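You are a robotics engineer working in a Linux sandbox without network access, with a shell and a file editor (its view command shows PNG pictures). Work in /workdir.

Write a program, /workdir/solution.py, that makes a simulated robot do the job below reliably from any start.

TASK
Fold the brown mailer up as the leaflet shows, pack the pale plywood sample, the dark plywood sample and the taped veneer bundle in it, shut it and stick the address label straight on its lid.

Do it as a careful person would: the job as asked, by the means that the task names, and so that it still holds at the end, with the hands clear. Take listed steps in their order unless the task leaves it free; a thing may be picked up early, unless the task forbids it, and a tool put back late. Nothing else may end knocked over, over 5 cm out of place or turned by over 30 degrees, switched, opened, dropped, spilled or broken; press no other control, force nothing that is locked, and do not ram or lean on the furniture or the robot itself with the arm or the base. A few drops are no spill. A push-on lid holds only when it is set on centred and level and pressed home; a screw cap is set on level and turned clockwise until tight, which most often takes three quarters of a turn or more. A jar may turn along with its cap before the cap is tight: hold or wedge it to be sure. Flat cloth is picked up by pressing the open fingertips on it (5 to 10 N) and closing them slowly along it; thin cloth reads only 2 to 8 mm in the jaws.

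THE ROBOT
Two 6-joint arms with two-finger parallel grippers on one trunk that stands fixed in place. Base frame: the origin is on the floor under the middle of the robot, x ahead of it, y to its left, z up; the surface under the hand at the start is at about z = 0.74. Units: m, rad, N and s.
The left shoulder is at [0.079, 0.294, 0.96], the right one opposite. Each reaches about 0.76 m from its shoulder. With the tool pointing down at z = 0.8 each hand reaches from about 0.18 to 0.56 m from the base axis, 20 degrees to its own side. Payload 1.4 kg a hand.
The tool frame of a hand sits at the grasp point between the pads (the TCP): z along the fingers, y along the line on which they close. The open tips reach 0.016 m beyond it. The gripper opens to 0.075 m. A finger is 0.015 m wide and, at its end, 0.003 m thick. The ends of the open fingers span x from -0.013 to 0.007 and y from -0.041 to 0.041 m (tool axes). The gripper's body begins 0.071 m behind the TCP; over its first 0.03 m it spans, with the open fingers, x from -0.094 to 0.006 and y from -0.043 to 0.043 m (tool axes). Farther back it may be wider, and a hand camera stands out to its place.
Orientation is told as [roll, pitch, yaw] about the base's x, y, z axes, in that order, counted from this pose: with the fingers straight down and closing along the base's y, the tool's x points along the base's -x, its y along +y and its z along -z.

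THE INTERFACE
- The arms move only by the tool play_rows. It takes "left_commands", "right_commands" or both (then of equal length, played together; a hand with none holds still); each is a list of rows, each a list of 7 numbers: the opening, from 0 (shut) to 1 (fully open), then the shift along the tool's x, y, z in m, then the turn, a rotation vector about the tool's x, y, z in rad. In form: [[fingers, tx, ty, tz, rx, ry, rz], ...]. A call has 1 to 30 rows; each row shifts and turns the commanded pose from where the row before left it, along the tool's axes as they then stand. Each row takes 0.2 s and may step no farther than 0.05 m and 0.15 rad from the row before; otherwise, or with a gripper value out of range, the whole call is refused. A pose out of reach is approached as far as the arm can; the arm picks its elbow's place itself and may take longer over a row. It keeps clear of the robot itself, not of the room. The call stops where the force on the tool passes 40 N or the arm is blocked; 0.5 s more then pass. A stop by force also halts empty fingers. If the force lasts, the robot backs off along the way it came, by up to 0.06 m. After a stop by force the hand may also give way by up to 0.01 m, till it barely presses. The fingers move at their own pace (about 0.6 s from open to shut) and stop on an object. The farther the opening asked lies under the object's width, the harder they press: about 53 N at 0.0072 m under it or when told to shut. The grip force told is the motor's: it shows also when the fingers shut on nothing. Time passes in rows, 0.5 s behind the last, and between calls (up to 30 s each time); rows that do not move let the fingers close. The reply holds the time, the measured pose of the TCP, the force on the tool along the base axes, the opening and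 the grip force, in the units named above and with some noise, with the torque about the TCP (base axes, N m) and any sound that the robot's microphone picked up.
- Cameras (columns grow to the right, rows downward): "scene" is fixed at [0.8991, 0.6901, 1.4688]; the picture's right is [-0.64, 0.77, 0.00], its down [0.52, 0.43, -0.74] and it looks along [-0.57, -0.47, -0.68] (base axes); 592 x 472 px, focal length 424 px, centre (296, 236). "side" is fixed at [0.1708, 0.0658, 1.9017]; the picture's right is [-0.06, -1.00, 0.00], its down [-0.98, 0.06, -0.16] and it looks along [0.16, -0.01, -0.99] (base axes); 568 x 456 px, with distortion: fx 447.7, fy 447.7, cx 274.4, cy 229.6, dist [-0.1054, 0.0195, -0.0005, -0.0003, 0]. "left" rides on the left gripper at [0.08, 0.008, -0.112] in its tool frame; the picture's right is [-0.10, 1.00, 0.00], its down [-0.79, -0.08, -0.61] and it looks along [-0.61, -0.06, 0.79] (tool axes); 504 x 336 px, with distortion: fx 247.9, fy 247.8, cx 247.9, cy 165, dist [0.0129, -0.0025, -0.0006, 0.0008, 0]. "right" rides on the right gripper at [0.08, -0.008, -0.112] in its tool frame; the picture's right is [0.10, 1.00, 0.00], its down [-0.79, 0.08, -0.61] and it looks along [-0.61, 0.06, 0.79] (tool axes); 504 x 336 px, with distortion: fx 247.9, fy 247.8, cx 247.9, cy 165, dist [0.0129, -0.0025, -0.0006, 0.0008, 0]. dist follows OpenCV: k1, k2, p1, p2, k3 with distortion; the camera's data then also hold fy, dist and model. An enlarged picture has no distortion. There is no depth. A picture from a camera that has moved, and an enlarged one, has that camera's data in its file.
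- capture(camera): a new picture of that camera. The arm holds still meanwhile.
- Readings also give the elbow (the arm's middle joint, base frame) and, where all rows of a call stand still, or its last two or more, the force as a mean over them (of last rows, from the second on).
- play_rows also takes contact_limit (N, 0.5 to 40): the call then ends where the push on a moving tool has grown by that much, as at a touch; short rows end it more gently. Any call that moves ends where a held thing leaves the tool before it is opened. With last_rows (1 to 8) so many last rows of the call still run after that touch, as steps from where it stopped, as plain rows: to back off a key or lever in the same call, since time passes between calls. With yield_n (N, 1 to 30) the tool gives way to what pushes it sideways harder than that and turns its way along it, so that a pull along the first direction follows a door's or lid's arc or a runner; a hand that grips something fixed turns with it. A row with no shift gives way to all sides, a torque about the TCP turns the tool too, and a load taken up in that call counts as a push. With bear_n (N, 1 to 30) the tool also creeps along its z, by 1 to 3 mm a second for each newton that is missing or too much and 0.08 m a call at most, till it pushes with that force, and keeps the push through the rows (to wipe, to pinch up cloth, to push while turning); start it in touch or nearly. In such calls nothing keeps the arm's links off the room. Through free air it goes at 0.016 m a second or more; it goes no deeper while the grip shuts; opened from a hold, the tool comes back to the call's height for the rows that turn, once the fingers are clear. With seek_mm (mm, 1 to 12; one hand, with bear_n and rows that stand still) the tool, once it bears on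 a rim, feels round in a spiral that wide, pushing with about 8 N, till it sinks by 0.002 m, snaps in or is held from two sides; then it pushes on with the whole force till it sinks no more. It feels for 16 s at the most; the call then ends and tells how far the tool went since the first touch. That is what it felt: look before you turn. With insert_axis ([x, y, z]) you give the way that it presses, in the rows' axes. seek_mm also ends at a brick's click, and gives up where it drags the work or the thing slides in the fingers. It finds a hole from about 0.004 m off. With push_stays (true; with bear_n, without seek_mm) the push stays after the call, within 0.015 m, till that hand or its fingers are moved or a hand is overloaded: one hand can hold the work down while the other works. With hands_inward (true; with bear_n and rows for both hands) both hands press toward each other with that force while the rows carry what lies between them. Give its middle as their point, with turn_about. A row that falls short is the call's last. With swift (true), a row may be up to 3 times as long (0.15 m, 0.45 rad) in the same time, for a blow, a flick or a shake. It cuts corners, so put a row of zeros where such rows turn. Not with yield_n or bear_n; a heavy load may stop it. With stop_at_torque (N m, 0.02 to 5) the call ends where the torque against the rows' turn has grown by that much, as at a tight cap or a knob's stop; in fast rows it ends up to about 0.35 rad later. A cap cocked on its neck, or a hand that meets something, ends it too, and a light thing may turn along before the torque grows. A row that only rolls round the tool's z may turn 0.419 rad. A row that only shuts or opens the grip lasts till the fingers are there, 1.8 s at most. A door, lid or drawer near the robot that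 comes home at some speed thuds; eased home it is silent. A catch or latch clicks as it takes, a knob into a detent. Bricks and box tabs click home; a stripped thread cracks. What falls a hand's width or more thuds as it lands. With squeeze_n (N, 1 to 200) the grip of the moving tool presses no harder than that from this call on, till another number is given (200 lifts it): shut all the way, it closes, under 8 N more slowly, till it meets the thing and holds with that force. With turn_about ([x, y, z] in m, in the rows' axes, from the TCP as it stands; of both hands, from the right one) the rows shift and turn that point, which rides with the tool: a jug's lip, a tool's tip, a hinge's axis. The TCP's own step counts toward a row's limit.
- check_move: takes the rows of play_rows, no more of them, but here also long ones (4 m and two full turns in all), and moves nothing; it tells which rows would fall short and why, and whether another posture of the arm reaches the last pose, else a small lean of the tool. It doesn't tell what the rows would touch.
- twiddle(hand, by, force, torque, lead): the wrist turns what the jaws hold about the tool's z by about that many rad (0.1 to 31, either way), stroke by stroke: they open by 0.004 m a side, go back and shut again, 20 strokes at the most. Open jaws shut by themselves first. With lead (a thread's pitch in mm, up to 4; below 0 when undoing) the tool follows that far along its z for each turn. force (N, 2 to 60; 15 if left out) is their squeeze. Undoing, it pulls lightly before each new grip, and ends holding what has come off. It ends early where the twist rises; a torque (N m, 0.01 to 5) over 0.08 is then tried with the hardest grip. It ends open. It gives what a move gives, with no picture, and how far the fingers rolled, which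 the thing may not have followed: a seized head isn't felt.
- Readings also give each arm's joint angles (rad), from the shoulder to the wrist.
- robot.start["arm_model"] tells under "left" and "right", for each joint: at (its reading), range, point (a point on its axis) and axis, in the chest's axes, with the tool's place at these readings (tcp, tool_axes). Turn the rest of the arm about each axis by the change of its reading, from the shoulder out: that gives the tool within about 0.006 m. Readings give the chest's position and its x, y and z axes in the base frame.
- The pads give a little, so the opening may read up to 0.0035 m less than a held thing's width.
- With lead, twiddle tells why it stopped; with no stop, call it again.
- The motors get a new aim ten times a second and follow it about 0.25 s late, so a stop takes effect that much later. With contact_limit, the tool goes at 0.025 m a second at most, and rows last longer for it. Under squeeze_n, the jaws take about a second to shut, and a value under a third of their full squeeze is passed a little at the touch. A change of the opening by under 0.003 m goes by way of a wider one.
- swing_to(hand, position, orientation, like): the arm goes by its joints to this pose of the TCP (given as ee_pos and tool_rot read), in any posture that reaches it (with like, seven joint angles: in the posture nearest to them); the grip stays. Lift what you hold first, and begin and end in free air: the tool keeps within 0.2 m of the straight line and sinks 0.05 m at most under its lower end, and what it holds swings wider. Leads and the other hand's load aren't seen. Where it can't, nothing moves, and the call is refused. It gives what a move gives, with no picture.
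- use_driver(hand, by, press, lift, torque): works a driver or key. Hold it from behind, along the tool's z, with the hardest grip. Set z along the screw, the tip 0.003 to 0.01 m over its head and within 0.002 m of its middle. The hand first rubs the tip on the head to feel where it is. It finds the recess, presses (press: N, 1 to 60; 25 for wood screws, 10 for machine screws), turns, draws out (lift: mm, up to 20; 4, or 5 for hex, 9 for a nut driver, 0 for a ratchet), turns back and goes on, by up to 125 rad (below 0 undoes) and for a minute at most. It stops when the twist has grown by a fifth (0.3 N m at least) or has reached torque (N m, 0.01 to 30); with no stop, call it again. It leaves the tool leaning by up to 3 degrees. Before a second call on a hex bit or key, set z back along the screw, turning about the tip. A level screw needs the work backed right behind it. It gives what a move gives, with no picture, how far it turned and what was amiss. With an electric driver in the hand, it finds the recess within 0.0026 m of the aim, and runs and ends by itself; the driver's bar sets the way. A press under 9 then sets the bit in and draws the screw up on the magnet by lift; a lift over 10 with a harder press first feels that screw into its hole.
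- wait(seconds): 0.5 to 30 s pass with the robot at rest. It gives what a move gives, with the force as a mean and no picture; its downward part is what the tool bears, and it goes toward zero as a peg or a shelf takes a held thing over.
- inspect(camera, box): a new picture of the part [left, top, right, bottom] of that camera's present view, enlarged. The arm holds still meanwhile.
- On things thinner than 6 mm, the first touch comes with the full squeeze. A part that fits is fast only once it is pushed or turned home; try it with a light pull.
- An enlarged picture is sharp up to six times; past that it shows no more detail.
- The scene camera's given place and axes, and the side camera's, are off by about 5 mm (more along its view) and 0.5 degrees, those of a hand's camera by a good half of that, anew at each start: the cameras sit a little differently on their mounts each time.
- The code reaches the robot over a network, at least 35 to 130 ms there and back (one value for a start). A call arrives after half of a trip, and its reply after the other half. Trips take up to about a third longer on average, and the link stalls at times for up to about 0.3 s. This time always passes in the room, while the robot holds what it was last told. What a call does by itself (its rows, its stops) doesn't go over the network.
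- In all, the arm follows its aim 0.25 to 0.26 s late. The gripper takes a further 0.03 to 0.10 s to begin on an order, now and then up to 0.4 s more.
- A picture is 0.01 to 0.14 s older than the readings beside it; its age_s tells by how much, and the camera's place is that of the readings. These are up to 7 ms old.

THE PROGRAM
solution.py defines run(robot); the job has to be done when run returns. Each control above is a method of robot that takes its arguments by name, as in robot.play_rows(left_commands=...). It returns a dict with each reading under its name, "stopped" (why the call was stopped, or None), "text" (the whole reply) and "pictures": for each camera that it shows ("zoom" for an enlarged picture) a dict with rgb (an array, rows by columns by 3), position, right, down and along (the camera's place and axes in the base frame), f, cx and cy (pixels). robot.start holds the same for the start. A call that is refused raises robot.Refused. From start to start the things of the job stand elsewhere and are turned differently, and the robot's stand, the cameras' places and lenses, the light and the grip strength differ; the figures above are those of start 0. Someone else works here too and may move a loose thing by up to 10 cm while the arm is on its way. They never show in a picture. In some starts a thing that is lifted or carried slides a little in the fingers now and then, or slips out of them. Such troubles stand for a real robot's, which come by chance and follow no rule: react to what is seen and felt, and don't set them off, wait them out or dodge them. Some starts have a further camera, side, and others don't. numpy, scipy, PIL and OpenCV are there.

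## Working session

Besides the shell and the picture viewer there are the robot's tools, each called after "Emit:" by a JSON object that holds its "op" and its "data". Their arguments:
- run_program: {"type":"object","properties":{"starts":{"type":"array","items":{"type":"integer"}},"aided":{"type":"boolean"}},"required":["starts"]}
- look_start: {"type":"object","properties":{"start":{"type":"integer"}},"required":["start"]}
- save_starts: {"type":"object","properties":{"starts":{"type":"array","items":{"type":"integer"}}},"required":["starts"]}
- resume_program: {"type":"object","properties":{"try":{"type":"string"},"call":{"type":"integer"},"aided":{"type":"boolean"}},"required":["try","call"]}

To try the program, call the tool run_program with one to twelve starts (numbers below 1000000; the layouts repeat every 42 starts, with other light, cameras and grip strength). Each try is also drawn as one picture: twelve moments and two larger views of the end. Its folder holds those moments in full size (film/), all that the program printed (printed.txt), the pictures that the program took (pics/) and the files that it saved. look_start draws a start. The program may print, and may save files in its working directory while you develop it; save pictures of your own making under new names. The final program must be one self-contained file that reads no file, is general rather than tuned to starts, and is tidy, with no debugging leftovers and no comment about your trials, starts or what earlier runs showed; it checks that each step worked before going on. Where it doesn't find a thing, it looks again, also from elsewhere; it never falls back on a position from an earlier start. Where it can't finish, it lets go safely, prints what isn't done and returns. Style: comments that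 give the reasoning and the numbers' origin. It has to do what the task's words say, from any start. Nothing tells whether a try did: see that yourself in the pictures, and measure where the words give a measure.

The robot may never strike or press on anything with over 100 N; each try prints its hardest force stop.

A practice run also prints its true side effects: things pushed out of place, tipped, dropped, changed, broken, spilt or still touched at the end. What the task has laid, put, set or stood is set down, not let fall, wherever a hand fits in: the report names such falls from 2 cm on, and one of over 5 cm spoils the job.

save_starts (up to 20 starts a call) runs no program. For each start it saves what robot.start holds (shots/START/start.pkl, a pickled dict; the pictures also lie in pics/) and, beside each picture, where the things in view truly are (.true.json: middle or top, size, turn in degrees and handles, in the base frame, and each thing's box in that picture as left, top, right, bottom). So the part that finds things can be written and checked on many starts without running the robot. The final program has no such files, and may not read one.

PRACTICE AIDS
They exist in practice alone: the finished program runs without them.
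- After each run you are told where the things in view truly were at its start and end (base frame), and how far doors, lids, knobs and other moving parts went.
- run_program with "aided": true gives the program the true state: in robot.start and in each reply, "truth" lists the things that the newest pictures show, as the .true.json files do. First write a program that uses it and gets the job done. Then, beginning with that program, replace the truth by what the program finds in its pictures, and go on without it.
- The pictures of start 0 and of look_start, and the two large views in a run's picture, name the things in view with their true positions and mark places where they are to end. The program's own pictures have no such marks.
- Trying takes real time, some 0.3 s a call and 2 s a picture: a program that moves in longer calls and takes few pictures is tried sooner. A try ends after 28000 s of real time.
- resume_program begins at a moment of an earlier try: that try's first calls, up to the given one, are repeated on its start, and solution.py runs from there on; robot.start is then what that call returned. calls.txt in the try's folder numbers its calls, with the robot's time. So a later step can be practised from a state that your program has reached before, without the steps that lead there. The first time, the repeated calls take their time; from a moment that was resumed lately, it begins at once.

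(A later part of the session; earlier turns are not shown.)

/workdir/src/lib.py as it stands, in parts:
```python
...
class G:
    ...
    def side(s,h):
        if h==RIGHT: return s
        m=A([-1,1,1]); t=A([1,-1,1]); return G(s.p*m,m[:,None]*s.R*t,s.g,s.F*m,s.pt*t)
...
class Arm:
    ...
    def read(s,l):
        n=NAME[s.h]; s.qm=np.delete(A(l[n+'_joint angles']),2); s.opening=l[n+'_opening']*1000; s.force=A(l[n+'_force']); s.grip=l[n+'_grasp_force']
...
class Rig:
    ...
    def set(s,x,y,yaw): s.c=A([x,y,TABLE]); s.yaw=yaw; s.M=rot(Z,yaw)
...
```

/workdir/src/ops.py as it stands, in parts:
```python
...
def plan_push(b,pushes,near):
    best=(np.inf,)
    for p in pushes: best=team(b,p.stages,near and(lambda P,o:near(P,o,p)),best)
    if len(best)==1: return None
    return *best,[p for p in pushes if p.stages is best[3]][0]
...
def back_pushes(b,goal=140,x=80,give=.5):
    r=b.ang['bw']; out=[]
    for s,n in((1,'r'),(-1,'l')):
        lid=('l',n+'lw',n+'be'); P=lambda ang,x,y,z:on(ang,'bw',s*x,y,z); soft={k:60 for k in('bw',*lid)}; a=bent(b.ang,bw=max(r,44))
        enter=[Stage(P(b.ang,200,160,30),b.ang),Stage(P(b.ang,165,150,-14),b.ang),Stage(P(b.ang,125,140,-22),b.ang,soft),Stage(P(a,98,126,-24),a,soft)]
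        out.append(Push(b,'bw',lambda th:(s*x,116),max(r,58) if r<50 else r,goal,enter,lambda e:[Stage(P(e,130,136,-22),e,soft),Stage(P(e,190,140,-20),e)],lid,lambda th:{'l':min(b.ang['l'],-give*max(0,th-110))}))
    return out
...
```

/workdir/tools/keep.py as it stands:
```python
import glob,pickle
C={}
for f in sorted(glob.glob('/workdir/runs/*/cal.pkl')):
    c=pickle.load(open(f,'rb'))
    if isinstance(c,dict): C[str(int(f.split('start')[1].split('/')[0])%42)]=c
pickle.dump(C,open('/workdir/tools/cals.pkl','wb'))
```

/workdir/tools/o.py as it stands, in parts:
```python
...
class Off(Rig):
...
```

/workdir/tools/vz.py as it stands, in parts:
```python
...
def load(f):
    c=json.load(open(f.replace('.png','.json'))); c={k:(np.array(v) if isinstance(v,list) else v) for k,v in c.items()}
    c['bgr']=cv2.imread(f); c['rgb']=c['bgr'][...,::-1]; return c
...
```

```bash
cd /workdir/runs; for d in 057_start79 057_start83; do echo == $d; awk '/^plan close/{print last; p=1} /^ANG/{last=$0; if(p)print; p=0} p' $d/log.txt | cut -c1-260 | head -40; done
```

```text
== 057_start79
ANG 1007.3 {'lfe': 90, 'low': 90, 'lwt': 81, 'fw': 91, 'liw': 98, 'rfe': 90, 'lbe': 90, 'row': 90, 'rwt': 80, 'riw': 99, 'rbe': 90, 'llw': 57, 'bw': 91, 'rlw': 90, 'tf': 48}
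plan close 1.5 left [  0.   50.  168.4] [ 0.5  0.  -0.9] [55, 55, 59, 61, 55, 47, 51, 61, 72, 75, 75, 75, 75, 75, 75]
at 1015.5 L[-4 78 221] d[0 -1 -2] F[0 0 1] o55 box[0 0 1]0/0 
close0 1017.0 L[-4 65 199] d[-4 -5 -4] F[0 0 1] o60 l=7 tf=65
close1 1018.3 L[-4 56 180] d[-4 -5 -6] F[2 2 4] o60 l=11 tf=87
close2 1019.5 L[-5 56 167] d[-5 6 -2] F[1 0 4] o55 tf=109
close3 1020.9 L[-3 47 154] d[-3 11 -1] F[3 1 3] o47 l=8 tf=123
close3 1021.7 L[-2 46 153] d[-2 10 -2] F[1 2 3] o47 
close3 1022.6 L[-3 45 153] d[-3 9 -2] F[3 2 2] o47 
close4 1024.5 L[3 38 142] d[3 16 7] F[-1 2 3] o51 box[1 -10 1]0/0 
close4 1025.9 L[3 31 139] d[3 9 4] F[-1 1 3] o54 box[1 -21 1]1/0 l=3 tf=113
close4 1026.7 L[3 31 139] d[3 9 4] F[0 2 4] o52 box[1 -26 1]1/0 l=0 tf=116
close5 1028.9 L[4 23 121] d[3 6 9] F[0 1 10] o61 box[3 -31 1]1/0 l=4 tf=87
close5 1029.7 L[3 23 121] d[3 6 10] F[-3 1 10] o61 
close5 1030.5 L[4 23 121] d[4 6 10] F[0 2 13] o61 
close6 1031.8 L[5 25 121] d[5 3 26] F[-4 -1 22] o72 box[3 -31 2]1/0 tf=90
close6 1032.6 L[4 30 120] d[4 9 26] F[-5 -2 23] o72 tf=92
close6 1033.4 L[4 36 122] d[4 15 27] F[-5 -2 21] o72 l=1 tf=96
close7 1034.6 L[6 50 124] d[6 28 36] F[-5 0 21] o73 box[3 -31 3]1/1 l=-1 tf=105
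close7 1035.5 L[6 52 124] d[6 30 35] F[-4 -1 22] o73 box[3 -31 2]1/0 l=-3
close7 1036.3 L[7 52 124] d[7 30 36] F[-5 0 23] o73 tf=107
close8 1037.5 L[7 50 126] d[7 31 41] F[-4 0 21] o73 l=-0
close8 1038.3 L[7 50 126] d[7 31 40] F[-4 -1 19] o73 
close8 1039.1 L[7 50 126] d[7 31 40] F[-4 -1 20] o73 
close9 1040.5 L[8 8 118] d[8 5 30] F[-3 0 20] o73 box[4 -31 1]1/0 l=20 liw=91 lwt=88 tf=87
close9 1041.4 L[8 8 118] d[8 5 29] F[-3 -1 19] o73 
close9 1042.3 L[7 8 117] d[7 5 29] F[-4 -2 19] o73 
close10 1043.5 L[7 5 116] d[7 13 36] F[-7 -3 21] o73 l=23 liw=86 lwt=94
close10 1044.3 L[7 4 116] d[7 12 36] F[-6 -4 24] o73 llw=56
close10 1045.2 L[7 5 116] d[7 13 36] F[-8 -4 23] o73 
close11 1046.4 L[7 3 112] d[7 21 42] F[-8 -4 26] o73 l=25
close11 1047.2 L[8 2 112] d[8 20 43] F[-8 -2 25] o73 llw=53
close11 1048.0 L[8 2 112] d[8 20 42] F[-8 -4 27] o73 
press 1049.1 L[5 8 117] d[-3 8 6] F[1 0 11] o73 l=20
pressed 1064.7 L[5 8 117] d[-3 8 6] F[1 0 11] o73 R[191 -190 288] d[-1 -2 0] F[0 0 -1] o75 
off 1068.3 L[-6 -15 120] d[15 10 20] F[4 1 3] o75 box[-8 -52 1]-4/0 tf=82
ANG 1074.6 {'lfe': 90, 'low': 90, 'lwt': 94, 'fw': 91, 'liw': 86, 'rfe': 90, 'lbe': 90, 'row': 90, 'rwt': 80, 'riw': 99, 'rbe': 90, 'llw': 51, 'bw': 91, 'l': 21, 'rlw': 90, 'tf': 55}
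== 057_start83
ANG 1035.2 {'rfe': 90, 'lfe': 90, 'liw': 96, 'lwt': 84, 'low': 90, 'fw': 88, 'row': 90, 'rwt': 83, 'riw': 96, 'lbe': 90, 'rbe': 90, 'llw': 84, 'bw': 84, 'tf': 52, 'rlw': 99}
plan close 1.2 left [  0.   69.  181.5] [ 0.3  0.1 -1. ] [57, 57, 59, 60, 53, 44, 44, 47, 52, 54, 52, 75, 75, 75, 75]
at 1041.9 L[-3 102 232] d[-1 -1 0] F[0 0 1] o57 box[0 0 1]0/0 
close0 1043.6 L[-1 92 214] d[-1 -3 -1] F[1 2 3] o59 l=6 tf=66
close1 1044.8 L[-1 79 195] d[-1 -4 -4] F[2 2 3] o59 l=11 tf=87
close2 1046.5 L[-2 74 181] d[-2 5 -1] F[1 2 5] o53 tf=109
close3 1047.8 L[-1 60 172] d[-1 7 4] F[1 1 5] o44 l=14 tf=116
close3 1048.6 L[-1 57 170] d[-1 4 3] F[1 1 4] o44 
close4 1050.0 L[0 38 156] d[0 5 5] F[0 0 6] o44 l=25
close4 1051.4 L[0 35 152] d[0 2 1] F[0 0 3] o44 box[0 1 1]0/0 l=29
close5 1053.5 L[3 34 136] d[3 15 6] F[-2 0 3] o55 box[2 2 1]0/0 bw=86 l=27 llw=86
close5 1054.3 L[3 34 136] d[3 15 6] F[-1 2 4] o55 
close5 1055.0 L[3 34 137] d[3 15 7] F[1 4 4] o55 
close6 1056.2 L[3 31 133] d[3 17 19] F[-1 0 12] o56 l=31
close6 1057.0 L[4 31 134] d[4 17 20] F[-2 1 11] o56 
close6 1057.8 L[4 31 133] d[4 17 20] F[-2 1 12] o56 
close7 1059.4 L[4 29 131] d[4 17 24] F[0 -1 14] o56 box[2 2 2]0/1 l=35
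close7 1060.2 L[3 29 131] d[3 18 24] F[-2 -3 13] o56 
close7 1061.0 L[3 29 130] d[3 18 23] F[-3 -3 14] o56 
close8 1062.5 L[3 27 127] d[3 20 24] F[-1 -1 13] o56 box[2 2 5]0/3 l=43
close8 1063.3 L[3 27 127] d[3 21 24] F[-1 -2 13] o56 box[2 3 5]0/3 
close8 1064.0 L[3 27 127] d[3 21 24] F[-1 -2 11] o56 
close9 1065.2 L[4 22 106] d[4 8 11] F[0 1 13] o75 box[4 -1 1]1/0 bw=90 tf=78
close9 1066.0 L[4 22 106] d[4 8 12] F[-1 0 14] o75 
close9 1066.8 L[4 22 106] d[4 8 12] F[-2 0 13] o75 
close10 1067.9 L[4 19 104] d[4 17 16] F[-1 3 12] o75 box[4 -2 1]1/0 l=45 llw=88
close10 1068.7 L[4 18 103] d[4 16 16] F[-3 3 13] o75 
close10 1069.5 L[4 18 103] d[4 16 16] F[0 3 13] o75 
close11 1070.7 L[5 16 102] d[5 24 25] F[-1 4 11] o75 box[5 -3 1]1/0 
close11 1071.4 L[5 16 102] d[5 24 25] F[-2 5 12] o75 
close11 1072.2 L[5 16 102] d[5 24 25] F[-3 4 11] o75 
press 1073.1 L[3 21 107] d[-2 7 6] F[1 0 7] o75 l=41
pressed 1088.7 L[3 21 107] d[-2 7 6] F[1 0 7] o75 R[289 -80 284] d[1 1 3] F[0 0 -1] o75 box[5 -4 1]1/0 
off 1091.4 L[-11 -18 115] d[0 5 5] F[1 1 0] o75 box[-8 -54 1]1/0 l=28 tf=69
ANG 1095.7 {'rfe': 90, 'lfe': 90, 'liw': 96, 'lwt': 84, 'low': 90, 'fw': 87, 'row': 90, 'rwt': 83, 'riw': 96, 'lbe': 90, 'rbe': 90, 'llw': 88, 'bw': 91, 'l': 22, 'tf': 55, 'rlw': 98}
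```

```bash
cd /workdir/runs; grep -E "^(plan ear|plan haul|shut|tilt|clamp|EAR)" 057_start33/log.txt | cut -c1-120 | sed -n 1,32p; grep -cE "^EAR" 057_start*/log.txt 056_start*/log.txt; for d in 056_start* 057_start*; do echo $d; grep -E "^(plan ear|plan haul|EAR)" $d/log.txt | awk '/^plan/{printf "%s | ", substr($0,1,48)} /^EAR/{printf "%s:%.0f ", $2,$3} END{print ""}' | cut -c1-420; done
```

```text
plan haul 0.0 right (1, 1, 1, 26)
shut 39.7 R[127 62 6] d[1 4 2] F[1 1 7] o55 box[-1 0 2]0/0 
tilt 41.1 R[127 66 6] d[1 0 1] F[0 1 8] o54 box[0 0 2]0/0 bw=4
clamp 42.5 R[127 65 4] d[1 1 0] F[-1 2 5] o54 
tilt 43.6 R[127 65 5] d[1 1 0] F[-1 4 3] o54 box[0 0 1]0/0 bw=12
EAR 0 54.300000000000004
plan ear fw 0.9 right (1, -1, 1, 32) 60 hold [-44.  -22.    4.5] [ 0.  0. -1.] 56
shut 70.6 R[129 -62 7] d[2 -5 2] F[1 0 9] o54 
tilt 73.6 R[127 -90 7] d[0 0 0] F[-1 -1 1] o50 box[0 0 2]0/0 
tilt 76.0 R[128 -62 6] d[2 5 1] F[3 -1 11] o50 box[0 0 1]0/0 
clamp 77.4 R[127 -59 6] d[1 6 1] F[1 -1 9] o43 
EAR 0 43.3
shut 89.7 R[130 -60 7] d[4 -2 2] F[2 0 9] o54 
tilt 92.7 R[130 -88 7] d[1 0 0] F[0 1 1] o50 box[0 0 2]0/0 
tilt 95.1 R[130 -61 7] d[4 6 1] F[2 -1 13] o50 box[0 -1 1]-1/0 
clamp 96.5 R[130 -59 6] d[4 6 1] F[2 -1 8] o43 
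EAR 1 43.2
shut 107.3 R[129 -59 8] d[3 -1 2] F[4 -2 16] o56 
tilt 109.2 R[130 -63 6] d[4 3 1] F[1 -1 6] o50 
clamp 111.1 R[129 -63 6] d[3 2 1] F[0 1 2] o43 
EAR 2 42.8
shut 120.1 R[128 -58 7] d[2 0 1] F[3 -2 16] o62 
tilt 122.0 R[127 -54 6] d[1 5 1] F[2 -1 10] o51 
clamp 123.5 R[128 -55 6] d[1 8 1] F[3 2 7] o44 
EAR 3 43.6
shut 135.2 R[130 -62 7] d[4 -4 1] F[0 0 7] o54 
tilt 138.2 R[129 -89 8] d[0 0 0] F[0 -1 1] o50 box[0 -1 2]-1/0 
tilt 140.6 R[129 -62 7] d[3 5 1] F[4 -1 14] o50 box[0 -1 1]-1/0 
clamp 142.0 R[128 -59 7] d[2 5 1] F[2 0 7] o44 
EAR 4 43.6
shut 153.7 R[130 -60 7] d[4 -2 2] F[1 0 7] o53 box[0 0 1]-1/0 
tilt 155.1 R[130 -64 7] d[4 4 2] F[1 0 5] o50 
057_start33/log.txt:21
057_start37/log.txt:6
057_start41/log.txt:0
057_start75/log.txt:7
057_start79/log.txt:4
057_start83/log.txt:4
056_start33/log.txt:4
056_start37/log.txt:3
056_start41/log.txt:3
056_start75/log.txt:8
056_start79/log.txt:3
056_start33
plan haul 0.0 right (1, 1, 1, 26) | 0:54 plan ear fw 0.8 right (1, -1, 1, 26) 60 hold [-4 | 0:43 1:54 plan ear bw 1.2 right (1, 1, 1, 26) 60 hold [-44 | 0:54 
056_start37
plan haul 0.0 left (1, -1, -1, 26) | 0:55 plan ear fw 0.9 right (1, -1, 1, 32) 60 hold [-2 | 0:54 plan ear bw 1.2 right (1, 1, 1, 26) 60 hold [-44 | 0:54 
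056_start41
plan haul 0.0 right (1, -1, 1, 26) | 0:54 plan ear fw 0.9 right (1, -1, 1, 32) 60 hold [-4 | 0:54 plan ear bw 1.2 right (1, 1, 1, 26) 60 hold [-44 | 0:54 
056_start75
plan haul 0.0 right (1, 1, 1, 26) | 0:42 1:54 plan ear fw 0.9 right (1, -1, 1, 32) 60 hold [-4 | 0:43 1:43 2:43 3:43 4:54 plan ear bw 1.2 right (1, 1, 1, 26) 60 hold [-44 | 0:54 
056_start79
plan haul 0.0 left (1, -1, -1, 26) | 0:55 plan ear fw 1.1 right (1, -1, 1, 38) 60 hold [-2 | 0:54 plan ear bw 1.2 right (1, 1, 1, 32) 60 hold [-44 | 0:54 
057_start33
plan haul 0.0 right (1, 1, 1, 26) | 0:54 plan ear fw 0.9 right (1, -1, 1, 32) 60 hold [-4 | 0:43 1:43 2:43 3:44 4:44 5:43 6:43 7:43 8:43 9:44 plan ear fw 0.8 right (1, -1, 1, 26) 60 hold [-4 | 0:43 1:43 2:42 3:43 4:43 5:43 6:43 7:45 8:53 plan ear bw 1.2 right (1, 1, 1, 26) 60 hold [-44 | 0:54 
057_start37
plan haul 0.0 left (1, -1, -1, 26) | 0:55 plan ear fw 1.4 right (1, -1, 1, 38) 60 hold [-2 | 0:54 plan ear bw 1.2 right (1, 1, 1, 26) 60 hold [-44 | 0:42 1:44 2:43 3:54 
057_start41

057_start75
plan haul 0.0 right (1, 1, 1, 26) | 0:42 1:54 plan ear fw 0.9 right (1, -1, 1, 32) 60 hold [-4 | 0:43 1:43 2:43 3:54 plan ear bw 1.2 right (1, 1, 1, 26) 60 hold [-44 | 0:54 
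057_start79
plan haul 0.0 left (1, -1, -1, 26) | 0:55 plan ear fw 1.1 right (1, -1, 1, 32) 60 hold [-4 | 0:54 plan ear bw 1.2 right (1, 1, 1, 26) 60 hold [-44 | 0:43 1:54 
057_start83
plan haul 0.0 right (1, -1, 1, 26) | 0:43 1:54 plan ear fw 0.8 right (1, -1, 1, 26) 60 hold [-4 | 0:54 plan ear bw 1.2 right (1, 1, 1, 26) 60 hold [-44 | 0:54 
```

```bash
cd /workdir; cat src/vis.py; cat tools/mk.py; cat tools/mock.py | head -60
```

```text
# ---- pictures ----
CARD=3.
SLOTS=[[(sx*95.4,sy*20),(sx*99.8,sy*20),(sx*99.8,sy*45.5),(sx*95.4,sy*45.5)] for sx in(1,-1) for sy in(1,-1)]
def inside(poly,P):
    a=A(poly,float); b=np.roll(a,-1,0); d=b-a; y=P[:,1:2]
    return (((a[:,1]>y)!=(b[:,1]>y))&(P[:,0:1]<a[:,0]+(y-a[:,1])*d[:,0]/np.where(d[:,1]==0,1e-9,d[:,1]))).sum(1)%2==1
def on_card(P): return np.any([inside(p[3],P) for p in PANELS.values()],0)&~np.any([inside(s,P) for s in SLOTS],0)
def outline(step=5):
    """points along each panel's border: panel number, place, outward normal, and whether a crease runs there"""
    rows=[]
    for i,(n,(_,_,_,poly)) in enumerate(PANELS.items()):
        for ring in [poly]+(SLOTS if n=='base' else []):
            for a,b in zip(A(ring,float),np.roll(A(ring,float),-1,0)):
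                L=norm(b-a)
                if L<3: continue
                k=max(1,int(L/step)); P=a+(b-a)*((np.arange(k)+.5)/k)[:,None]; o=A([b[1]-a[1],a[0]-b[0]])/L
                if inside(ring,P[:1]+.3*o)[0]==(ring is poly): o=-o
                rows.append(np.c_[np.full(k,i),P,np.tile(o,(k,1)),on_card(P+1.2*o)])
    r=np.vstack(rows); return r[:,0].astype(int),np.c_[r[:,1:3],0*r[:,0]],np.c_[r[:,3:5],0*r[:,0]],r[:,5]>0
EDGE_PANEL,EDGE_AT,EDGE_OUT,EDGE_CREASE=outline()
GREEN=A([98,123,100.])
class View:
    def __init__(s,pic):
        rgb=pic['rgb'].astype(np.float32); s.p=A(pic['position'])*1000; s.R=frame(pic['along'],pic['right'])
        s.f=A([pic['f'],pic.get('fy',pic['f'])]); s.c=A([pic['cx'],pic['cy']]); s.k=pic.get('dist',np.zeros(5))
        c=rgb[::4,::4].reshape(-1,3); c=c[(c[:,1]>1.1*c[:,0])&(c[:,1]>1.05*c[:,2])&(c[:,1]>45)]
        s.rgb=rgb*(GREEN/np.median(c,0) if len(c)>150 else np.ones(3)).astype(np.float32); s.soft=cv2.GaussianBlur(s.rgb,(0,0),.7)
        s.spread=np.r_[[rad(.5)]*3,5,5,5]
    def pixel(s,P,pose=None):
        R,p=pose or (s.R,s.p); d=(P-p)@R; z=np.maximum(d[...,2],5); x,y=np.clip(d[...,0]/z,-1.6,1.6),np.clip(d[...,1]/z,-1.6,1.6); r=x*x+y*y; k=s.k; g=1+k[0]*r+k[1]*r*r
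        return np.stack([x*g+2*k[2]*x*y+k[3]*(r+2*x*x),y*g+k[2]*(r+2*y*y)+2*k[3]*x*y],-1)*s.f+s.c
    def sample(s,U,im=None): return cv2.remap(s.soft if im is None else im,U[...,0].astype(np.float32),U[...,1].astype(np.float32),cv2.INTER_LINEAR,borderMode=cv2.BORDER_REPLICATE)
    def within(s,U,m=3): h,w=s.rgb.shape[:2]; return (U[...,0]>m)&(U[...,0]<w-1-m)&(U[...,1]>m)&(U[...,1]<h-1-m)
    def moved(s,x): return expm(x[:3])@s.R,s.p+x[3:]
    def across(s,U,n,L):
        """colours on lines across edge points U, in half pixels: offsets, the fall of red there, and the colours 3 px before and behind"""
        o=np.arange(-L-3,L+3.1,.5); W=U[:,None]+o[:,None]*n[:,None]; C=s.sample(W)
        return o[6:-6],C[:,4:-8]-C[:,8:-4],C[:,:-12],C[:,12:],s.within(W[:,6:-6])
def warmth(c): return (c[...,0]-c[...,1])/(c.sum(-1)+30)
def yellowness(c): return (c[...,0]-c[...,2])/(c.sum(-1)+30)
def is_card(c): return (warmth(c)>.01)&(yellowness(c)>.065)&(c[...,0]>70)
def is_table(c): return (warmth(c)<-.04)&(c[...,1]>1.08*c[...,2])
def normals(v,P,T,out,pose):
    U=v.pixel(P,pose); t=v.pixel(P+T,pose)-U; n=t[:,::-1]*[1,-1]/np.maximum(norm(t,axis=1),1e-6)[:,None]
    return U,n*np.sign(((v.pixel(P+out,pose)-U)*n).sum(1))[:,None]
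def peaks(o,g,ok,L,least):
    """where on each line the step g is strongest, nearer ones preferred, and which lines have a step at all"""
    sc=np.where(ok,g,0)*np.exp(-.5*(o/L)**2); j=np.clip(sc.argmax(1),1,len(o)-2); i=np.arange(len(j)); a,b,c=g[i,j-1],g[i,j],g[i,j+1]
    return o[j]+.5*np.clip(.5*(a-c)/np.minimum(a-2*b+c,-1e-6),-1,1),sc[i,j]>least
def settle(res,x,prior,scale,rounds=4):
    """robust least squares; prior is the information on x about 0. Gives x, the residuals and the information that they add"""
    step=1e-3/np.sqrt(np.diag(prior)); r=res(x); J=np.stack([(res(x+e*h)-r)/h for e,h in zip(np.eye(len(x)),step)],1); dx=0*x
    for _ in range(rounds):
        w=.25/(1+((r+J@dx)/scale)**2)**1.5/scale**2; H=J.T@(J*w[:,None]); dx=-np.linalg.solve(H+prior,J.T@(w*r)+prior@x)
    return x+dx,r+J@dx,H
def placed(pose): return rot(Z,pose[2]),A([pose[0],pose[1],TABLE])
def flat_edges(v,P,O,pose,L):
    U,n=normals(v,P,np.cross(Z,O),O,pose); o,fall,a,b,ok=v.across(U,n,L)
    d,good=peaks(o,fall[...,0]/(a[...,0]+20),ok&is_card(a)&(is_table(b)|(is_card(b)&(L<5))),L,.06)
    return good,(U+d[:,None]*n)[good],n[good]
def sight(v,pose,prior,L=32):
    """where the camera must be to see the flat blank as it does: the change of its pose, the information on that, and the edge points that fit"""
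    M,c=placed(pose); P=(EDGE_AT[~EDGE_CREASE]+CARD*Z)@M.T+c; O=EDGE_OUT[~EDGE_CREASE]@M.T; x=np.zeros(6)
    for l in[l for l in(32,32,24,16,10,6,4,3,3) if l<=L]:
        good,E,n=flat_edges(v,P,O,v.moved(x),l)
        x,r,H=settle(lambda x:((v.pixel(P[good],v.moved(x))-E)*n).sum(1),x,prior,max(.5,l/4))
    return x,H,int((abs(r)<.7).sum())
def find_flat(views):
    """pose of the flat blank: its shape is slid and turned over the pictures laid on the table, then fitted to the edges"""
    px=5; g=np.stack(np.meshgrid(np.arange(-100,1000,px),np.arange(-650,650,px),[TABLE],indexing='ij'),-1)[:,:,0]; votes=0
    for v in views: U=v.pixel(g); c=v.sample(U); votes=votes+(is_card(c)*1.-is_table(c))*(v.within(U)&((g-v.p)@v.R[:,2]>50))
    t=np.stack(np.meshgrid(*[np.arange(-350,351,px)]*2,indexing='ij'),-1); shape=on_card(t.reshape(-1,2)*1.).reshape(t.shape[:2]).astype(np.float32)
    shape=2*shape-cv2.dilate(shape,np.ones((13,13))); mid=len(t)//2; best=[]
    for yaw in range(0,360,3):
        m=cv2.matchTemplate(np.clip(votes,-1,1).astype(np.float32),cv2.warpAffine(shape,cv2.getRotationMatrix2D((mid,mid),yaw,1),shape.shape),cv2.TM_CCORR)
        i,j=np.unravel_index(m.argmax(),m.shape); best.append((m.max()/np.abs(shape).sum(),*g[i+mid,j+mid,:2],(yaw+270)%360-270))
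    score,*pose=max(best); pose=A(pose,float); x=np.zeros(3+6*len(views)); prior=np.diag(1/np.concatenate([[20,20,5]]+[v.spread for v in views])**2)
    def points(x): M,c=placed(pose+x[:3]); return (EDGE_AT[~EDGE_CREASE]+CARD*Z)@M.T+c,EDGE_OUT[~EDGE_CREASE]@M.T
    for L in(24,16,10,6,4,3):
        found=[flat_edges(v,*points(x),v.moved(d),L) for v,d in zip(views,x[3:].reshape(-1,6))]
        def res(x): P=points(x)[0]; return np.concatenate([((v.pixel(P[k],v.moved(d))-E)*n).sum(1) for v,d,(k,E,n) in zip(views,x[3:].reshape(-1,6),found)])
        x,r,_=settle(res,x,prior,max(.5,L/4))
    return pose+x[:3],score,int((abs(r)<.7).sum())
def finger_outline():
    """points, directions and outward sides of the open fingers' outline as the hand's camera sees it (tool frame)"""
    rows=[]
    for s in(1,-1):
        face=[(x,37.5*s,z) for x,z in((5.5,14.1),(-2.7,14.5),(-6.7,11.5),(-15.2,2),(-26,-14.2),(-36,-29.6))]
        back=[(7.5,(37.5+t)*s,z) for t,z in((1.6,14.6),(3.7,5.6),(5.3,-4.4),(7.2,-14.4),(13.6,-29.4),(19.9,-44.4))]
        for line,out in((face,(0,-s,0)),(back,(0,s,0)),([(6.9,39.4*s,13.8),(6.9,38.2*s,13.8)],(1,0,1))):
            rows+=[np.r_[a+(b-a)*u,unit(b-a),out] for a,b in zip(A(line),A(line)[1:]) for u in(.125,.375,.625,.875)]
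    return np.split(A(rows),3,1)
FINGER_AT,FINGER_DIR,FINGER_OUT=finger_outline()
def seat(v,h):
    """how the camera sits on its mount, from the open fingers' outline, and the information on that"""
    Rm,pm=mount(h); pose=lambda x:(expm(x[:3])@Rm,pm+x[3:]); x=np.zeros(6)
    for L in(16,10,6,3,3):
        U,n=normals(v,FINGER_AT,FINGER_DIR,FINGER_OUT,pose(x)); o,fall,a,b,_=v.across(U,n,L)
        d,good=peaks(o,-fall.mean(-1),(is_card(b)|is_table(b))&(b.max(-1)>1.4*a.max(-1)),L,7); E=(U+d[:,None]*n)[good]
        x,r,H=settle(lambda x:((v.pixel(FINGER_AT[good],pose(x))-E)*n[good]).sum(1),x,np.diag(1/SPREAD[28:]**2),max(.7,L/4))
    return x,H,int((abs(r)<.7).sum())
def read_joints(v,h): Rm,pm=mount(h); R=v.R@Rm.T; return ik(h,v.p-R@pm,R)[0]
def camera_slopes(h,q,play,cal):
    """the camera's true pose, and how it turns and shifts with each hidden error"""
    R,p=true_camera(h,q,play,cal); step=[true_camera(h,q,play,cal+e*1e-3) for e in np.diag(SPREAD)]
    return R,p,np.stack([np.r_[logm(a@R.T),b-p]/1e-3 for a,b in step],1)
def learn(arm,v,pose):
    """one picture of the flat blank improves the arm's hidden errors (a Kalman step, in units of their spread); False if it doesn't fit"""
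    q=read_joints(v,arm.h); v.R,v.p,J=camera_slopes(arm.h,q,arm.play,arm.cal); noise=np.diag(np.r_[[.001]*3,[.3]*3]**2); C=J@arm.doubt@J.T+noise
    x,H,n=sight(v,pose,np.linalg.inv(C)); odd=x@np.linalg.solve(C,x); log('  learn',n,round(odd),deg(x[:3]),x[3:])
    if n<60 or odd>40: return False
    R,p=v.moved(x); W=np.linalg.inv(np.eye(6)+H@noise)@H; x=np.linalg.solve(H+1e-9*np.linalg.inv(C),(H+np.linalg.inv(C))@x); info=np.linalg.inv(arm.doubt)+J.T@W@J; g=J.T@W@x
    m,Hm,k=seat(v,arm.h)
    if k>50: D=np.diag(SPREAD)[28:]; info=info+D.T@Hm@D/4; g=g+D.T@Hm@(m-arm.cal[28:])/4
    arm.doubt=np.linalg.inv(info); arm.cal=arm.cal+SPREAD*(arm.doubt@g); v.R,v.p=R,p
    return True
AWAY=A([-.2,.2,1.3,1.5,1.57,0]); WATCH=ik(RIGHT,A([275.,-262,1020])-aim(30,60)@TIP,aim(30,60))[0]
LOOKS=A([[-.1,.35,1.84,1.1,1.04,-.32],[.07,-.38,2.24,.76,1.08,-.61],[.34,-.22,2.79,-.41,1.3,-1.46],[1.01,.29,2.25,-.19,2,-1.45],[.68,.45,1.86,.32,1.86,-1.55],
         [.74,.98,.82,1.1,1.25,-1.14],[1.03,.49,1.62,1.25,2.02,-.27],[.96,.95,.82,1.37,1.92,1.13],[.28,.27,2.29,-.13,1.18,1.81]])
def survey(b):
    key=str(START%42)
    b.box(); b.joints({h:AWAY for h in NAME},75)
    if key in CALS:
        for h in NAME: b.arm[h].cal=A(CALS[key][h])
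        return
    pose=[*b.c[:2],b.yaw]
    for h in NAME:
        for q in LOOKS: b.joints({h:q}); learn(b.arm[h],View(b.r.capture(camera=NAME[h])['pictures'][NAME[h]]),pose)
        b.joints({h:AWAY})
    pickle.dump({h:b.arm[h].cal for h in NAME},open('cal.pkl','wb'))
# mk.py EXP [RUN CALL]: builds solution.py from lib.py + geo.py + ops.py + EXP; with RUN CALL embeds the commanded state at that call
import sys,pickle,glob,base64
exec(open("/workdir/tools/keep.py").read())
pre='CMD=None\nCALS=%r\n'%({k:{h:c.tolist() for h,c in v.items()} for k,v in pickle.load(open('/workdir/tools/cals.pkl','rb')).items()},)
if len(sys.argv)>2:
    d=sorted(glob.glob(f'/workdir/runs/{sys.argv[2]}*'))[0]; n=int(sys.argv[3])
    t=float([l for l in open(d+'/calls.txt') if l.split()[0]==str(n)][0].split()[1])
    f=open(d+'/rec.pkl','rb'); best=None
    try:
        while 1:
            r=pickle.load(f)
            if r[2]['t']<=t+0.06: best=r
    except EOFError: pass
    print('resume after',best[0],best[2]['t']); pre+='import pickle,base64\nCMD=pickle.loads(base64.b64decode(%r))\n'%base64.b64encode(pickle.dumps(best[1]))
open('/workdir/solution.py','w').write(pre+''.join(open(f'/workdir/src/{n}.py').read() for n in('lib','geo','vis','plan','ops','end',sys.argv[1])))
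# smoke test of solution.py on an ideal robot: mock.py START
import os,sys,pickle,json,glob
s0=int(sys.argv[1]); os.makedirs(f'/tmp/m_start{s0}',exist_ok=True); os.chdir(f'/tmp/m_start{s0}'); exec(open('/workdir/solution.py').read())
class Mock:
    Refused=Exception
    def __init__(s):
        s.start=pickle.load(open(f'/workdir/shots/{s0%42}/start.pkl','rb')); s.t=0; s.n=0
        s.start['truth']=[t for f in glob.glob(f'/workdir/shots/{s0%42}/pics/*.true.json') for t in json.load(open(f))['things']]
        if CMD:
            for h in NAME: s.start[NAME[h]+'_joint angles']=np.insert(CMD[h]['qc'],2,0)
            s.start['truth']=[]; ANG.update(CMD['ang'])
        s.pose={h:fk(h,np.delete(A(s.start[NAME[h]+'_joint angles']),2))[:2] for h in NAME}; s.l=dict(s.start,text='',stopped=None,truth=[])
    def play_rows(s,**k):
        for h in NAME:
            p,R=s.pose[h]
            for r in k.get(NAME[h]+'_commands',[]): p=p+R@A(r[1:4])*1000; R=R@expm(r[4:]); s.l[NAME[h]+'_opening']=r[0]*.075
            s.pose[h]=p,R; s.l[NAME[h]+'_joint angles']=np.insert(ik(h,p,R)[0],2,0)
        s.t+=.5+.2*max(len(k.get(n+'_commands',[])) for n in NAME.values()); s.l['t']=round(s.t,1); return dict(s.l)
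    def capture(s,camera): return dict(s.l,pictures=s.start['pictures'])
    def inspect(s,**k): return dict(s.l)
    def wait(s,seconds): return dict(s.l)
    def swing_to(s,**k): return dict(s.l)
Rig.need=lambda s,h:A([0,0,1e-6]); Rig.at=lambda s,h,pt=TIP:s.goal(h,pt).p
ANG={k:0 for k in PANELS}; ANG.update({a.split('=')[0]:float(a.split('=')[1]) for a in sys.argv[2:]}); _tr=Rig.truth
def _t(s): _tr(s); s.ang=dict(ANG)
Rig.truth=_t; _b=Rig.box
def _box(s):
    if not hasattr(s,'blocks'): _b(s)
Rig.box=_box; _rf=raise_flap
def raise_flap(b,n): _rf(b,n); ANG[n+'ow']=27; b.truth()
_tk=take_ear
def take_ear(b,h,*a):
    try: _tk(b,h,*a)
    except Short as e:
        if str(e)!='ear slips': raise
_e=raise_by_ear
def raise_by_ear(b,n,*a): _e(b,n,*a); ANG[n]=28; b.truth()
_s=sweep
def sweep(b,h,p,*a,**k): r=_s(b,h,p,*a,**k); ANG[p.H.name]={'fw':85,'bw':66}.get(p.H.name,85); b.truth(); return r
_c=carry
def carry(b,*p): _c(b,*p); b.set(*p)
_tf=transfer
def transfer(b,n,places,*a):
    _tf(b,n,places,*a); p=places[0][0]; b.things[n]=p; b.blocks[n]=Block([*p[:2],749],p[2],[50,24,9])
_r=roll
def roll(b,n,*a): _r(b,n,*a); ANG.update({n+k:90 for k in('ow','wt','iw')},fw=90,bw=90); b.truth()
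_tw=twist
def twist(b,n,*a,**k): _tw(b,n,*a,**k); ANG[n]=50; b.truth()
_cl=close
def close(b): _cl(b); ANG.update(l=90,tf=90); b.truth()
learn=lambda *a:True
m=Mock(); t0=time.time(); run(m); print('time',m.t,'cpu',round(time.time()-t0)); print(''.join(l for l in open('log.txt') if l.startswith(('FAIL','RETRY','press ','plan','ear','drag ','carry','transfer','label'))))
if os.path.exists('cal.pkl'): os.remove('cal.pkl')
```

View /workdir/view/lay.png

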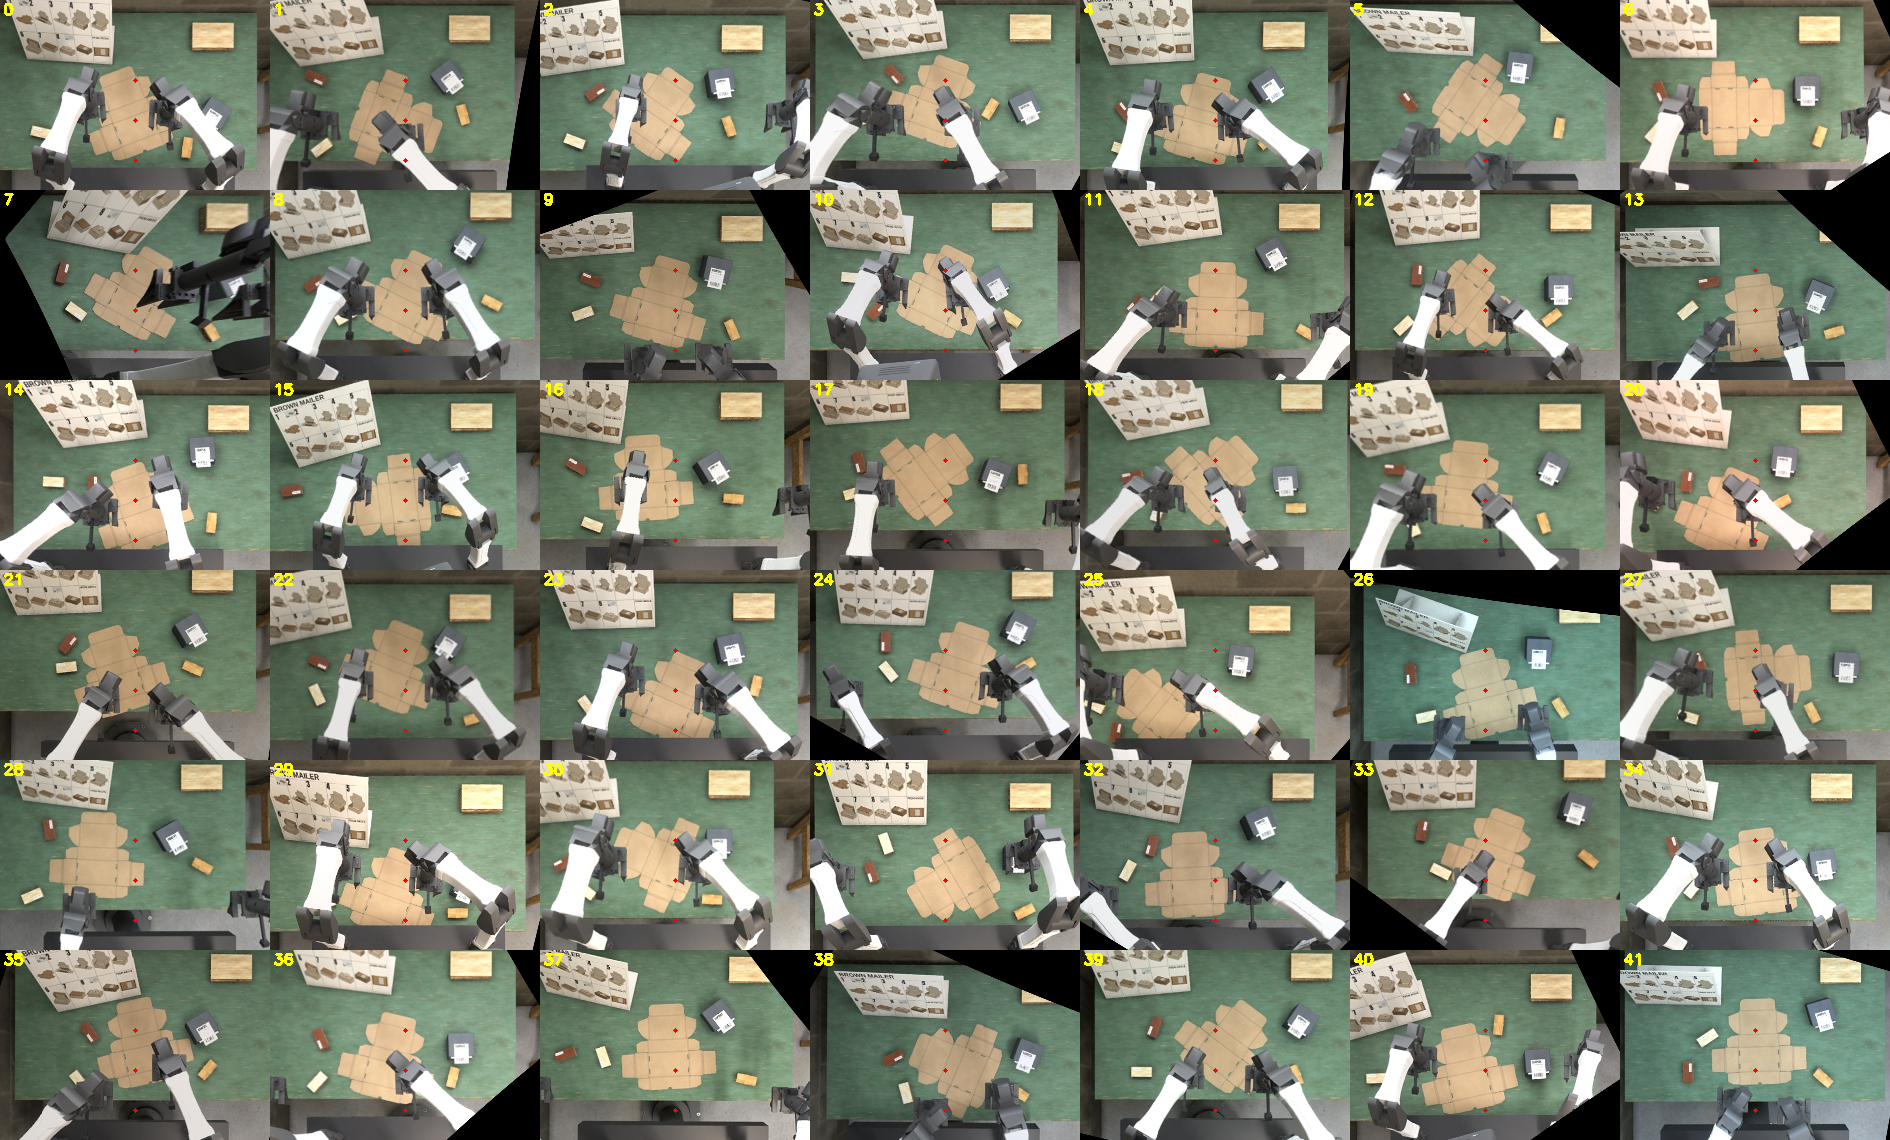

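```bash
cd /workdir; cat > tools/tab.py <<'E'
import json,glob,numpy as np,pickle
out={}
for s in range(42):
    th={}
    for f in glob.glob(f'/workdir/shots/{s}/pics/*.true.json'):
        for t in json.load(open(f))['things']: th[t['name']]=t
    out[s]=th
pickle.dump(out,open('/workdir/tools/truths.pkl','wb'))
if __name__=='__main__':
    names=set(n for th in out.values() for n in th); print([n for n in names if not n.startswith('brown mailer ')])
    f=lambda t:'%4.0f %4.0f %4.0f'%(t['centre'][0]*1000,t['centre'][1]*1000,t['yaw']) if t and 'centre' in t else '   .    .    .'
    for s,th in out.items():
        g=lambda k:next((t for n,t in th.items() if n.startswith(k)),None)
        print('%2d'%s,'|'.join(f(x) for x in(th.get('brown mailer'),g('pale'),g('dark'),g('taped'),th.get('address label'))), 'S' if glob.glob(f'/workdir/shots/{s}/pics/*side.png') else '')
    print([t for th in out.values() for n,t in th.items() if 'leaf' in n][:2])
E
python3 tools/tab.py
```

```text
['dark plywood sample', 'pale plywood sample', 'taped veneer bundle', 'label feeder', 'brown mailer', 'address label']
 0  357   -1  -69| 334  464   77| 476  330 -155| 260 -249   -9| 382 -344 -123 S
 1  419  118  160| 266  405  127| 612  439 -114| 430 -291   15| 573 -235  -53 S
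 2  379  147 -125| 293  505 -111| 538  403  -56| 368 -260 -161| 535 -213  -81 S
 3  421   58 -110| 432  393   18| 627  249 -138| 456 -226  -31| 426 -408  -64 S
 4  322   89 -105| 249  470 -109| 434  461   38| 294 -247  131| 515 -251  -56 S
 5  513   90  146| 330  344  159| 494  380   36| 368 -365  -10| 641 -166  -98 S
 6  470  152 -179| 347  494  139| 550  467 -157| 325 -322  160| 508 -250  -90 S
 7  424   28 -119| 392  307 -126| 581  372  -15| 296 -358   31| 477 -392  -64 S
 8  394   18 -116| 363  293  120| 526  448  -57| 430 -428 -118| 669 -284 -123 S
 9  363   85 -106| 385  454  -71| 550  417   68| 307 -278 -157| 565 -176 -102 S
10  422   69 -116| 555  474  -95| 396  352  -44| 351 -317 -124| 471 -249  -61 S
11  336  -10  -92| 466  264  -44| 421  385  136| 285 -457 -121| 626 -303  -61 S
12  464  131  142| 321  402  -47| 572  336   -5| 361 -330  126| 457 -356  -89 S
13  280  -18  -83| 406  333  -50| 543  229   99| 294 -392  -75| 451 -303 -112 S
14  287  -62  -71| 492  390  -93| 471  195    1| 291 -387  174| 592 -343  -86 S
15  394   10    7| 293  371 -122| 447  566  -81| 345 -226   78| 501 -243  -60 S
16  417  142  -86| 272  410   69| 561  489   60| 397 -286  -95| 509 -187  -59 S
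17  489  141 -143| 435  449  -74| 585  423 -165| 525 -383    1| 482 -224 -110 S
18  462   66 -137| 341  290  161| 512  419  102| 358 -394   90| 450 -347  -86 S
19  394  101  -97| 274  355   22| 553  445   86| 285 -291   17| 512 -312 -116 S
20  269  174 -113| 396  525   65| 500  340   -9| 394 -124  -63| 546 -133  -97 S
21  424   69  -72| 517  344   96| 635  337  -38| 514 -280   65| 656 -276  -59 S
22  444   91 -112| 376  432   25| 536  424 -114| 258 -342  106| 585 -187 -123 S
23  284   49 -114| 318  443   36| 554  274  118| 416 -386  -14| 549 -256  -78 S
24  424  -46 -108| 482  287 -141| 630  301  179| 507 -392  119| 647 -325 -116 S
25  266  229  -39| 331  592 -117| 196  486  -12| 218 -209  174| 502 -124  -98 S
26  309  -35  -75| 278  283  102| 490  361 -178| 321 -379   32| 575 -262  -92 S
27  468   27 -175| 270  331 -107| 537  278   23| 292 -281 -153| 477 -439  -93 S
28  438  194  -93| 326  511  -67| 652  427    8| 468 -326 -120| 581 -182  -60 S
29  262   95 -110| 288  401  -74| 466  379  120| 237 -254  -91| 322 -273 -112 S
30  461   12  -22| 334  434   51| 468  540  116| 289 -188   86| 515 -213  -90 S
31  429 -107   30| 576  291   19| 434  364 -161| 237 -396  115| 458 -350  -90 S
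32  336  119  -87| 442  438  152| 565  319  164| 364 -212  -52| 628 -209  -66 S
33  448   -4 -111| 435  232   64| 637  325  -10| 499 -497   51| 698 -405 -107 S
34  357  -35  -83| 359  307  -39| 562  408   16| 282 -348 -132| 428 -327  -82 S
35  456  -53  -78| 347  272   39| 585  223 -144| 402 -358  -40| 566 -344  -60 S
36  371   99 -104| 333  433  -43| 543  417 -156| 353 -234  -15| 456 -265  -88 S
37  433   22  -87| 467  347 -161| 479  536  110| 360 -363 -102| 640 -236  -53 S
38  398 -119  -22| 291  197 -165| 462  261  -63| 296 -363   57| 458 -380 -111 S
39  461  -16 -127| 386  362   89| 608  298  158| 370 -400   21| 594 -389 -123 S
40  327   81  -78| 358  541   92| 473  360  101| 621  -62  174| 385 -252  -86 S
41  462  -21  -88| 571  234  124| 401  331    1| 371 -337   48| 660 -330  -74 S
[]
```

```bash
cd /workdir; export OMP_NUM_THREADS=1; cat > /tmp/bm.py <<'E'
exec(open('/workdir/tools/o.py').read())
yaws=eval(sys.argv[1]); t0=time.time()
for yaw in yaws:
    print('yaw',yaw,'   y=',[160,100,40,-20,-80])
    for x in(480,440,400,360):
        o=[]
        for y in(160,100,40,-20,-80):
            b=Off((x,y,yaw),bw=33,fw=20); p=plan_push(b,back_pushes(b,128),near_hinge)
            o.append(f'{NAME[p[1]][0]}{p[0]:<4.0f}' if p else '.    ')
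        print('  ',x,' '.join(o),flush=True)
print(time.time()-t0)
E
(python3 /tmp/bm.py "(-90,-105,-120)" > /tmp/bm1.txt &  python3 /tmp/bm.py "(-135,-150,-165)" > /tmp/bm2.txt; wait); cat /tmp/bm1.txt /tmp/bm2.txt
```

```text
yaw -90    y= [160, 100, 40, -20, -80]
   480 .     .     r29   l22   l23  
   440 r22   r22   r25   l20   l19  
   400 r16   r15   r22   r19   l15  
   360 r15   r16   r17   r20   l16  
yaw -105    y= [160, 100, 40, -20, -80]
   480 r22   r18   r19   r20   r27  
   440 r19   r17   r19   r19   r23  
   400 r16   r17   r18   r16   r21  
   360 .     r26   r24   r22   r22  
yaw -120    y= [160, 100, 40, -20, -80]
   480 .     .     .     r22   r22  
   440 .     .     r22   r19   r19  
   400 .     r20   r19   r18   r17  
   360 .     .     .     .     .    
47.098626375198364
yaw -135    y= [160, 100, 40, -20, -80]
   480 .     .     .     .     .    
   440 .     .     .     .     .    
   400 .     .     .     .     .    
   360 .     .     .     .     .    
yaw -150    y= [160, 100, 40, -20, -80]
   480 r17   r27   .     .     .    
   440 r18   r29   .     .     .    
   400 r20   r34   .     .     .    
   360 r24   .     .     .     .    
yaw -165    y= [160, 100, 40, -20, -80]
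   480 r9    r11   r18   r26   .    
   440 r12   r15   .     r37   .    
   400 r16   r20   r29   r40   .    
   360 r18   r17   r19   .     .    
53.99087476730347
```

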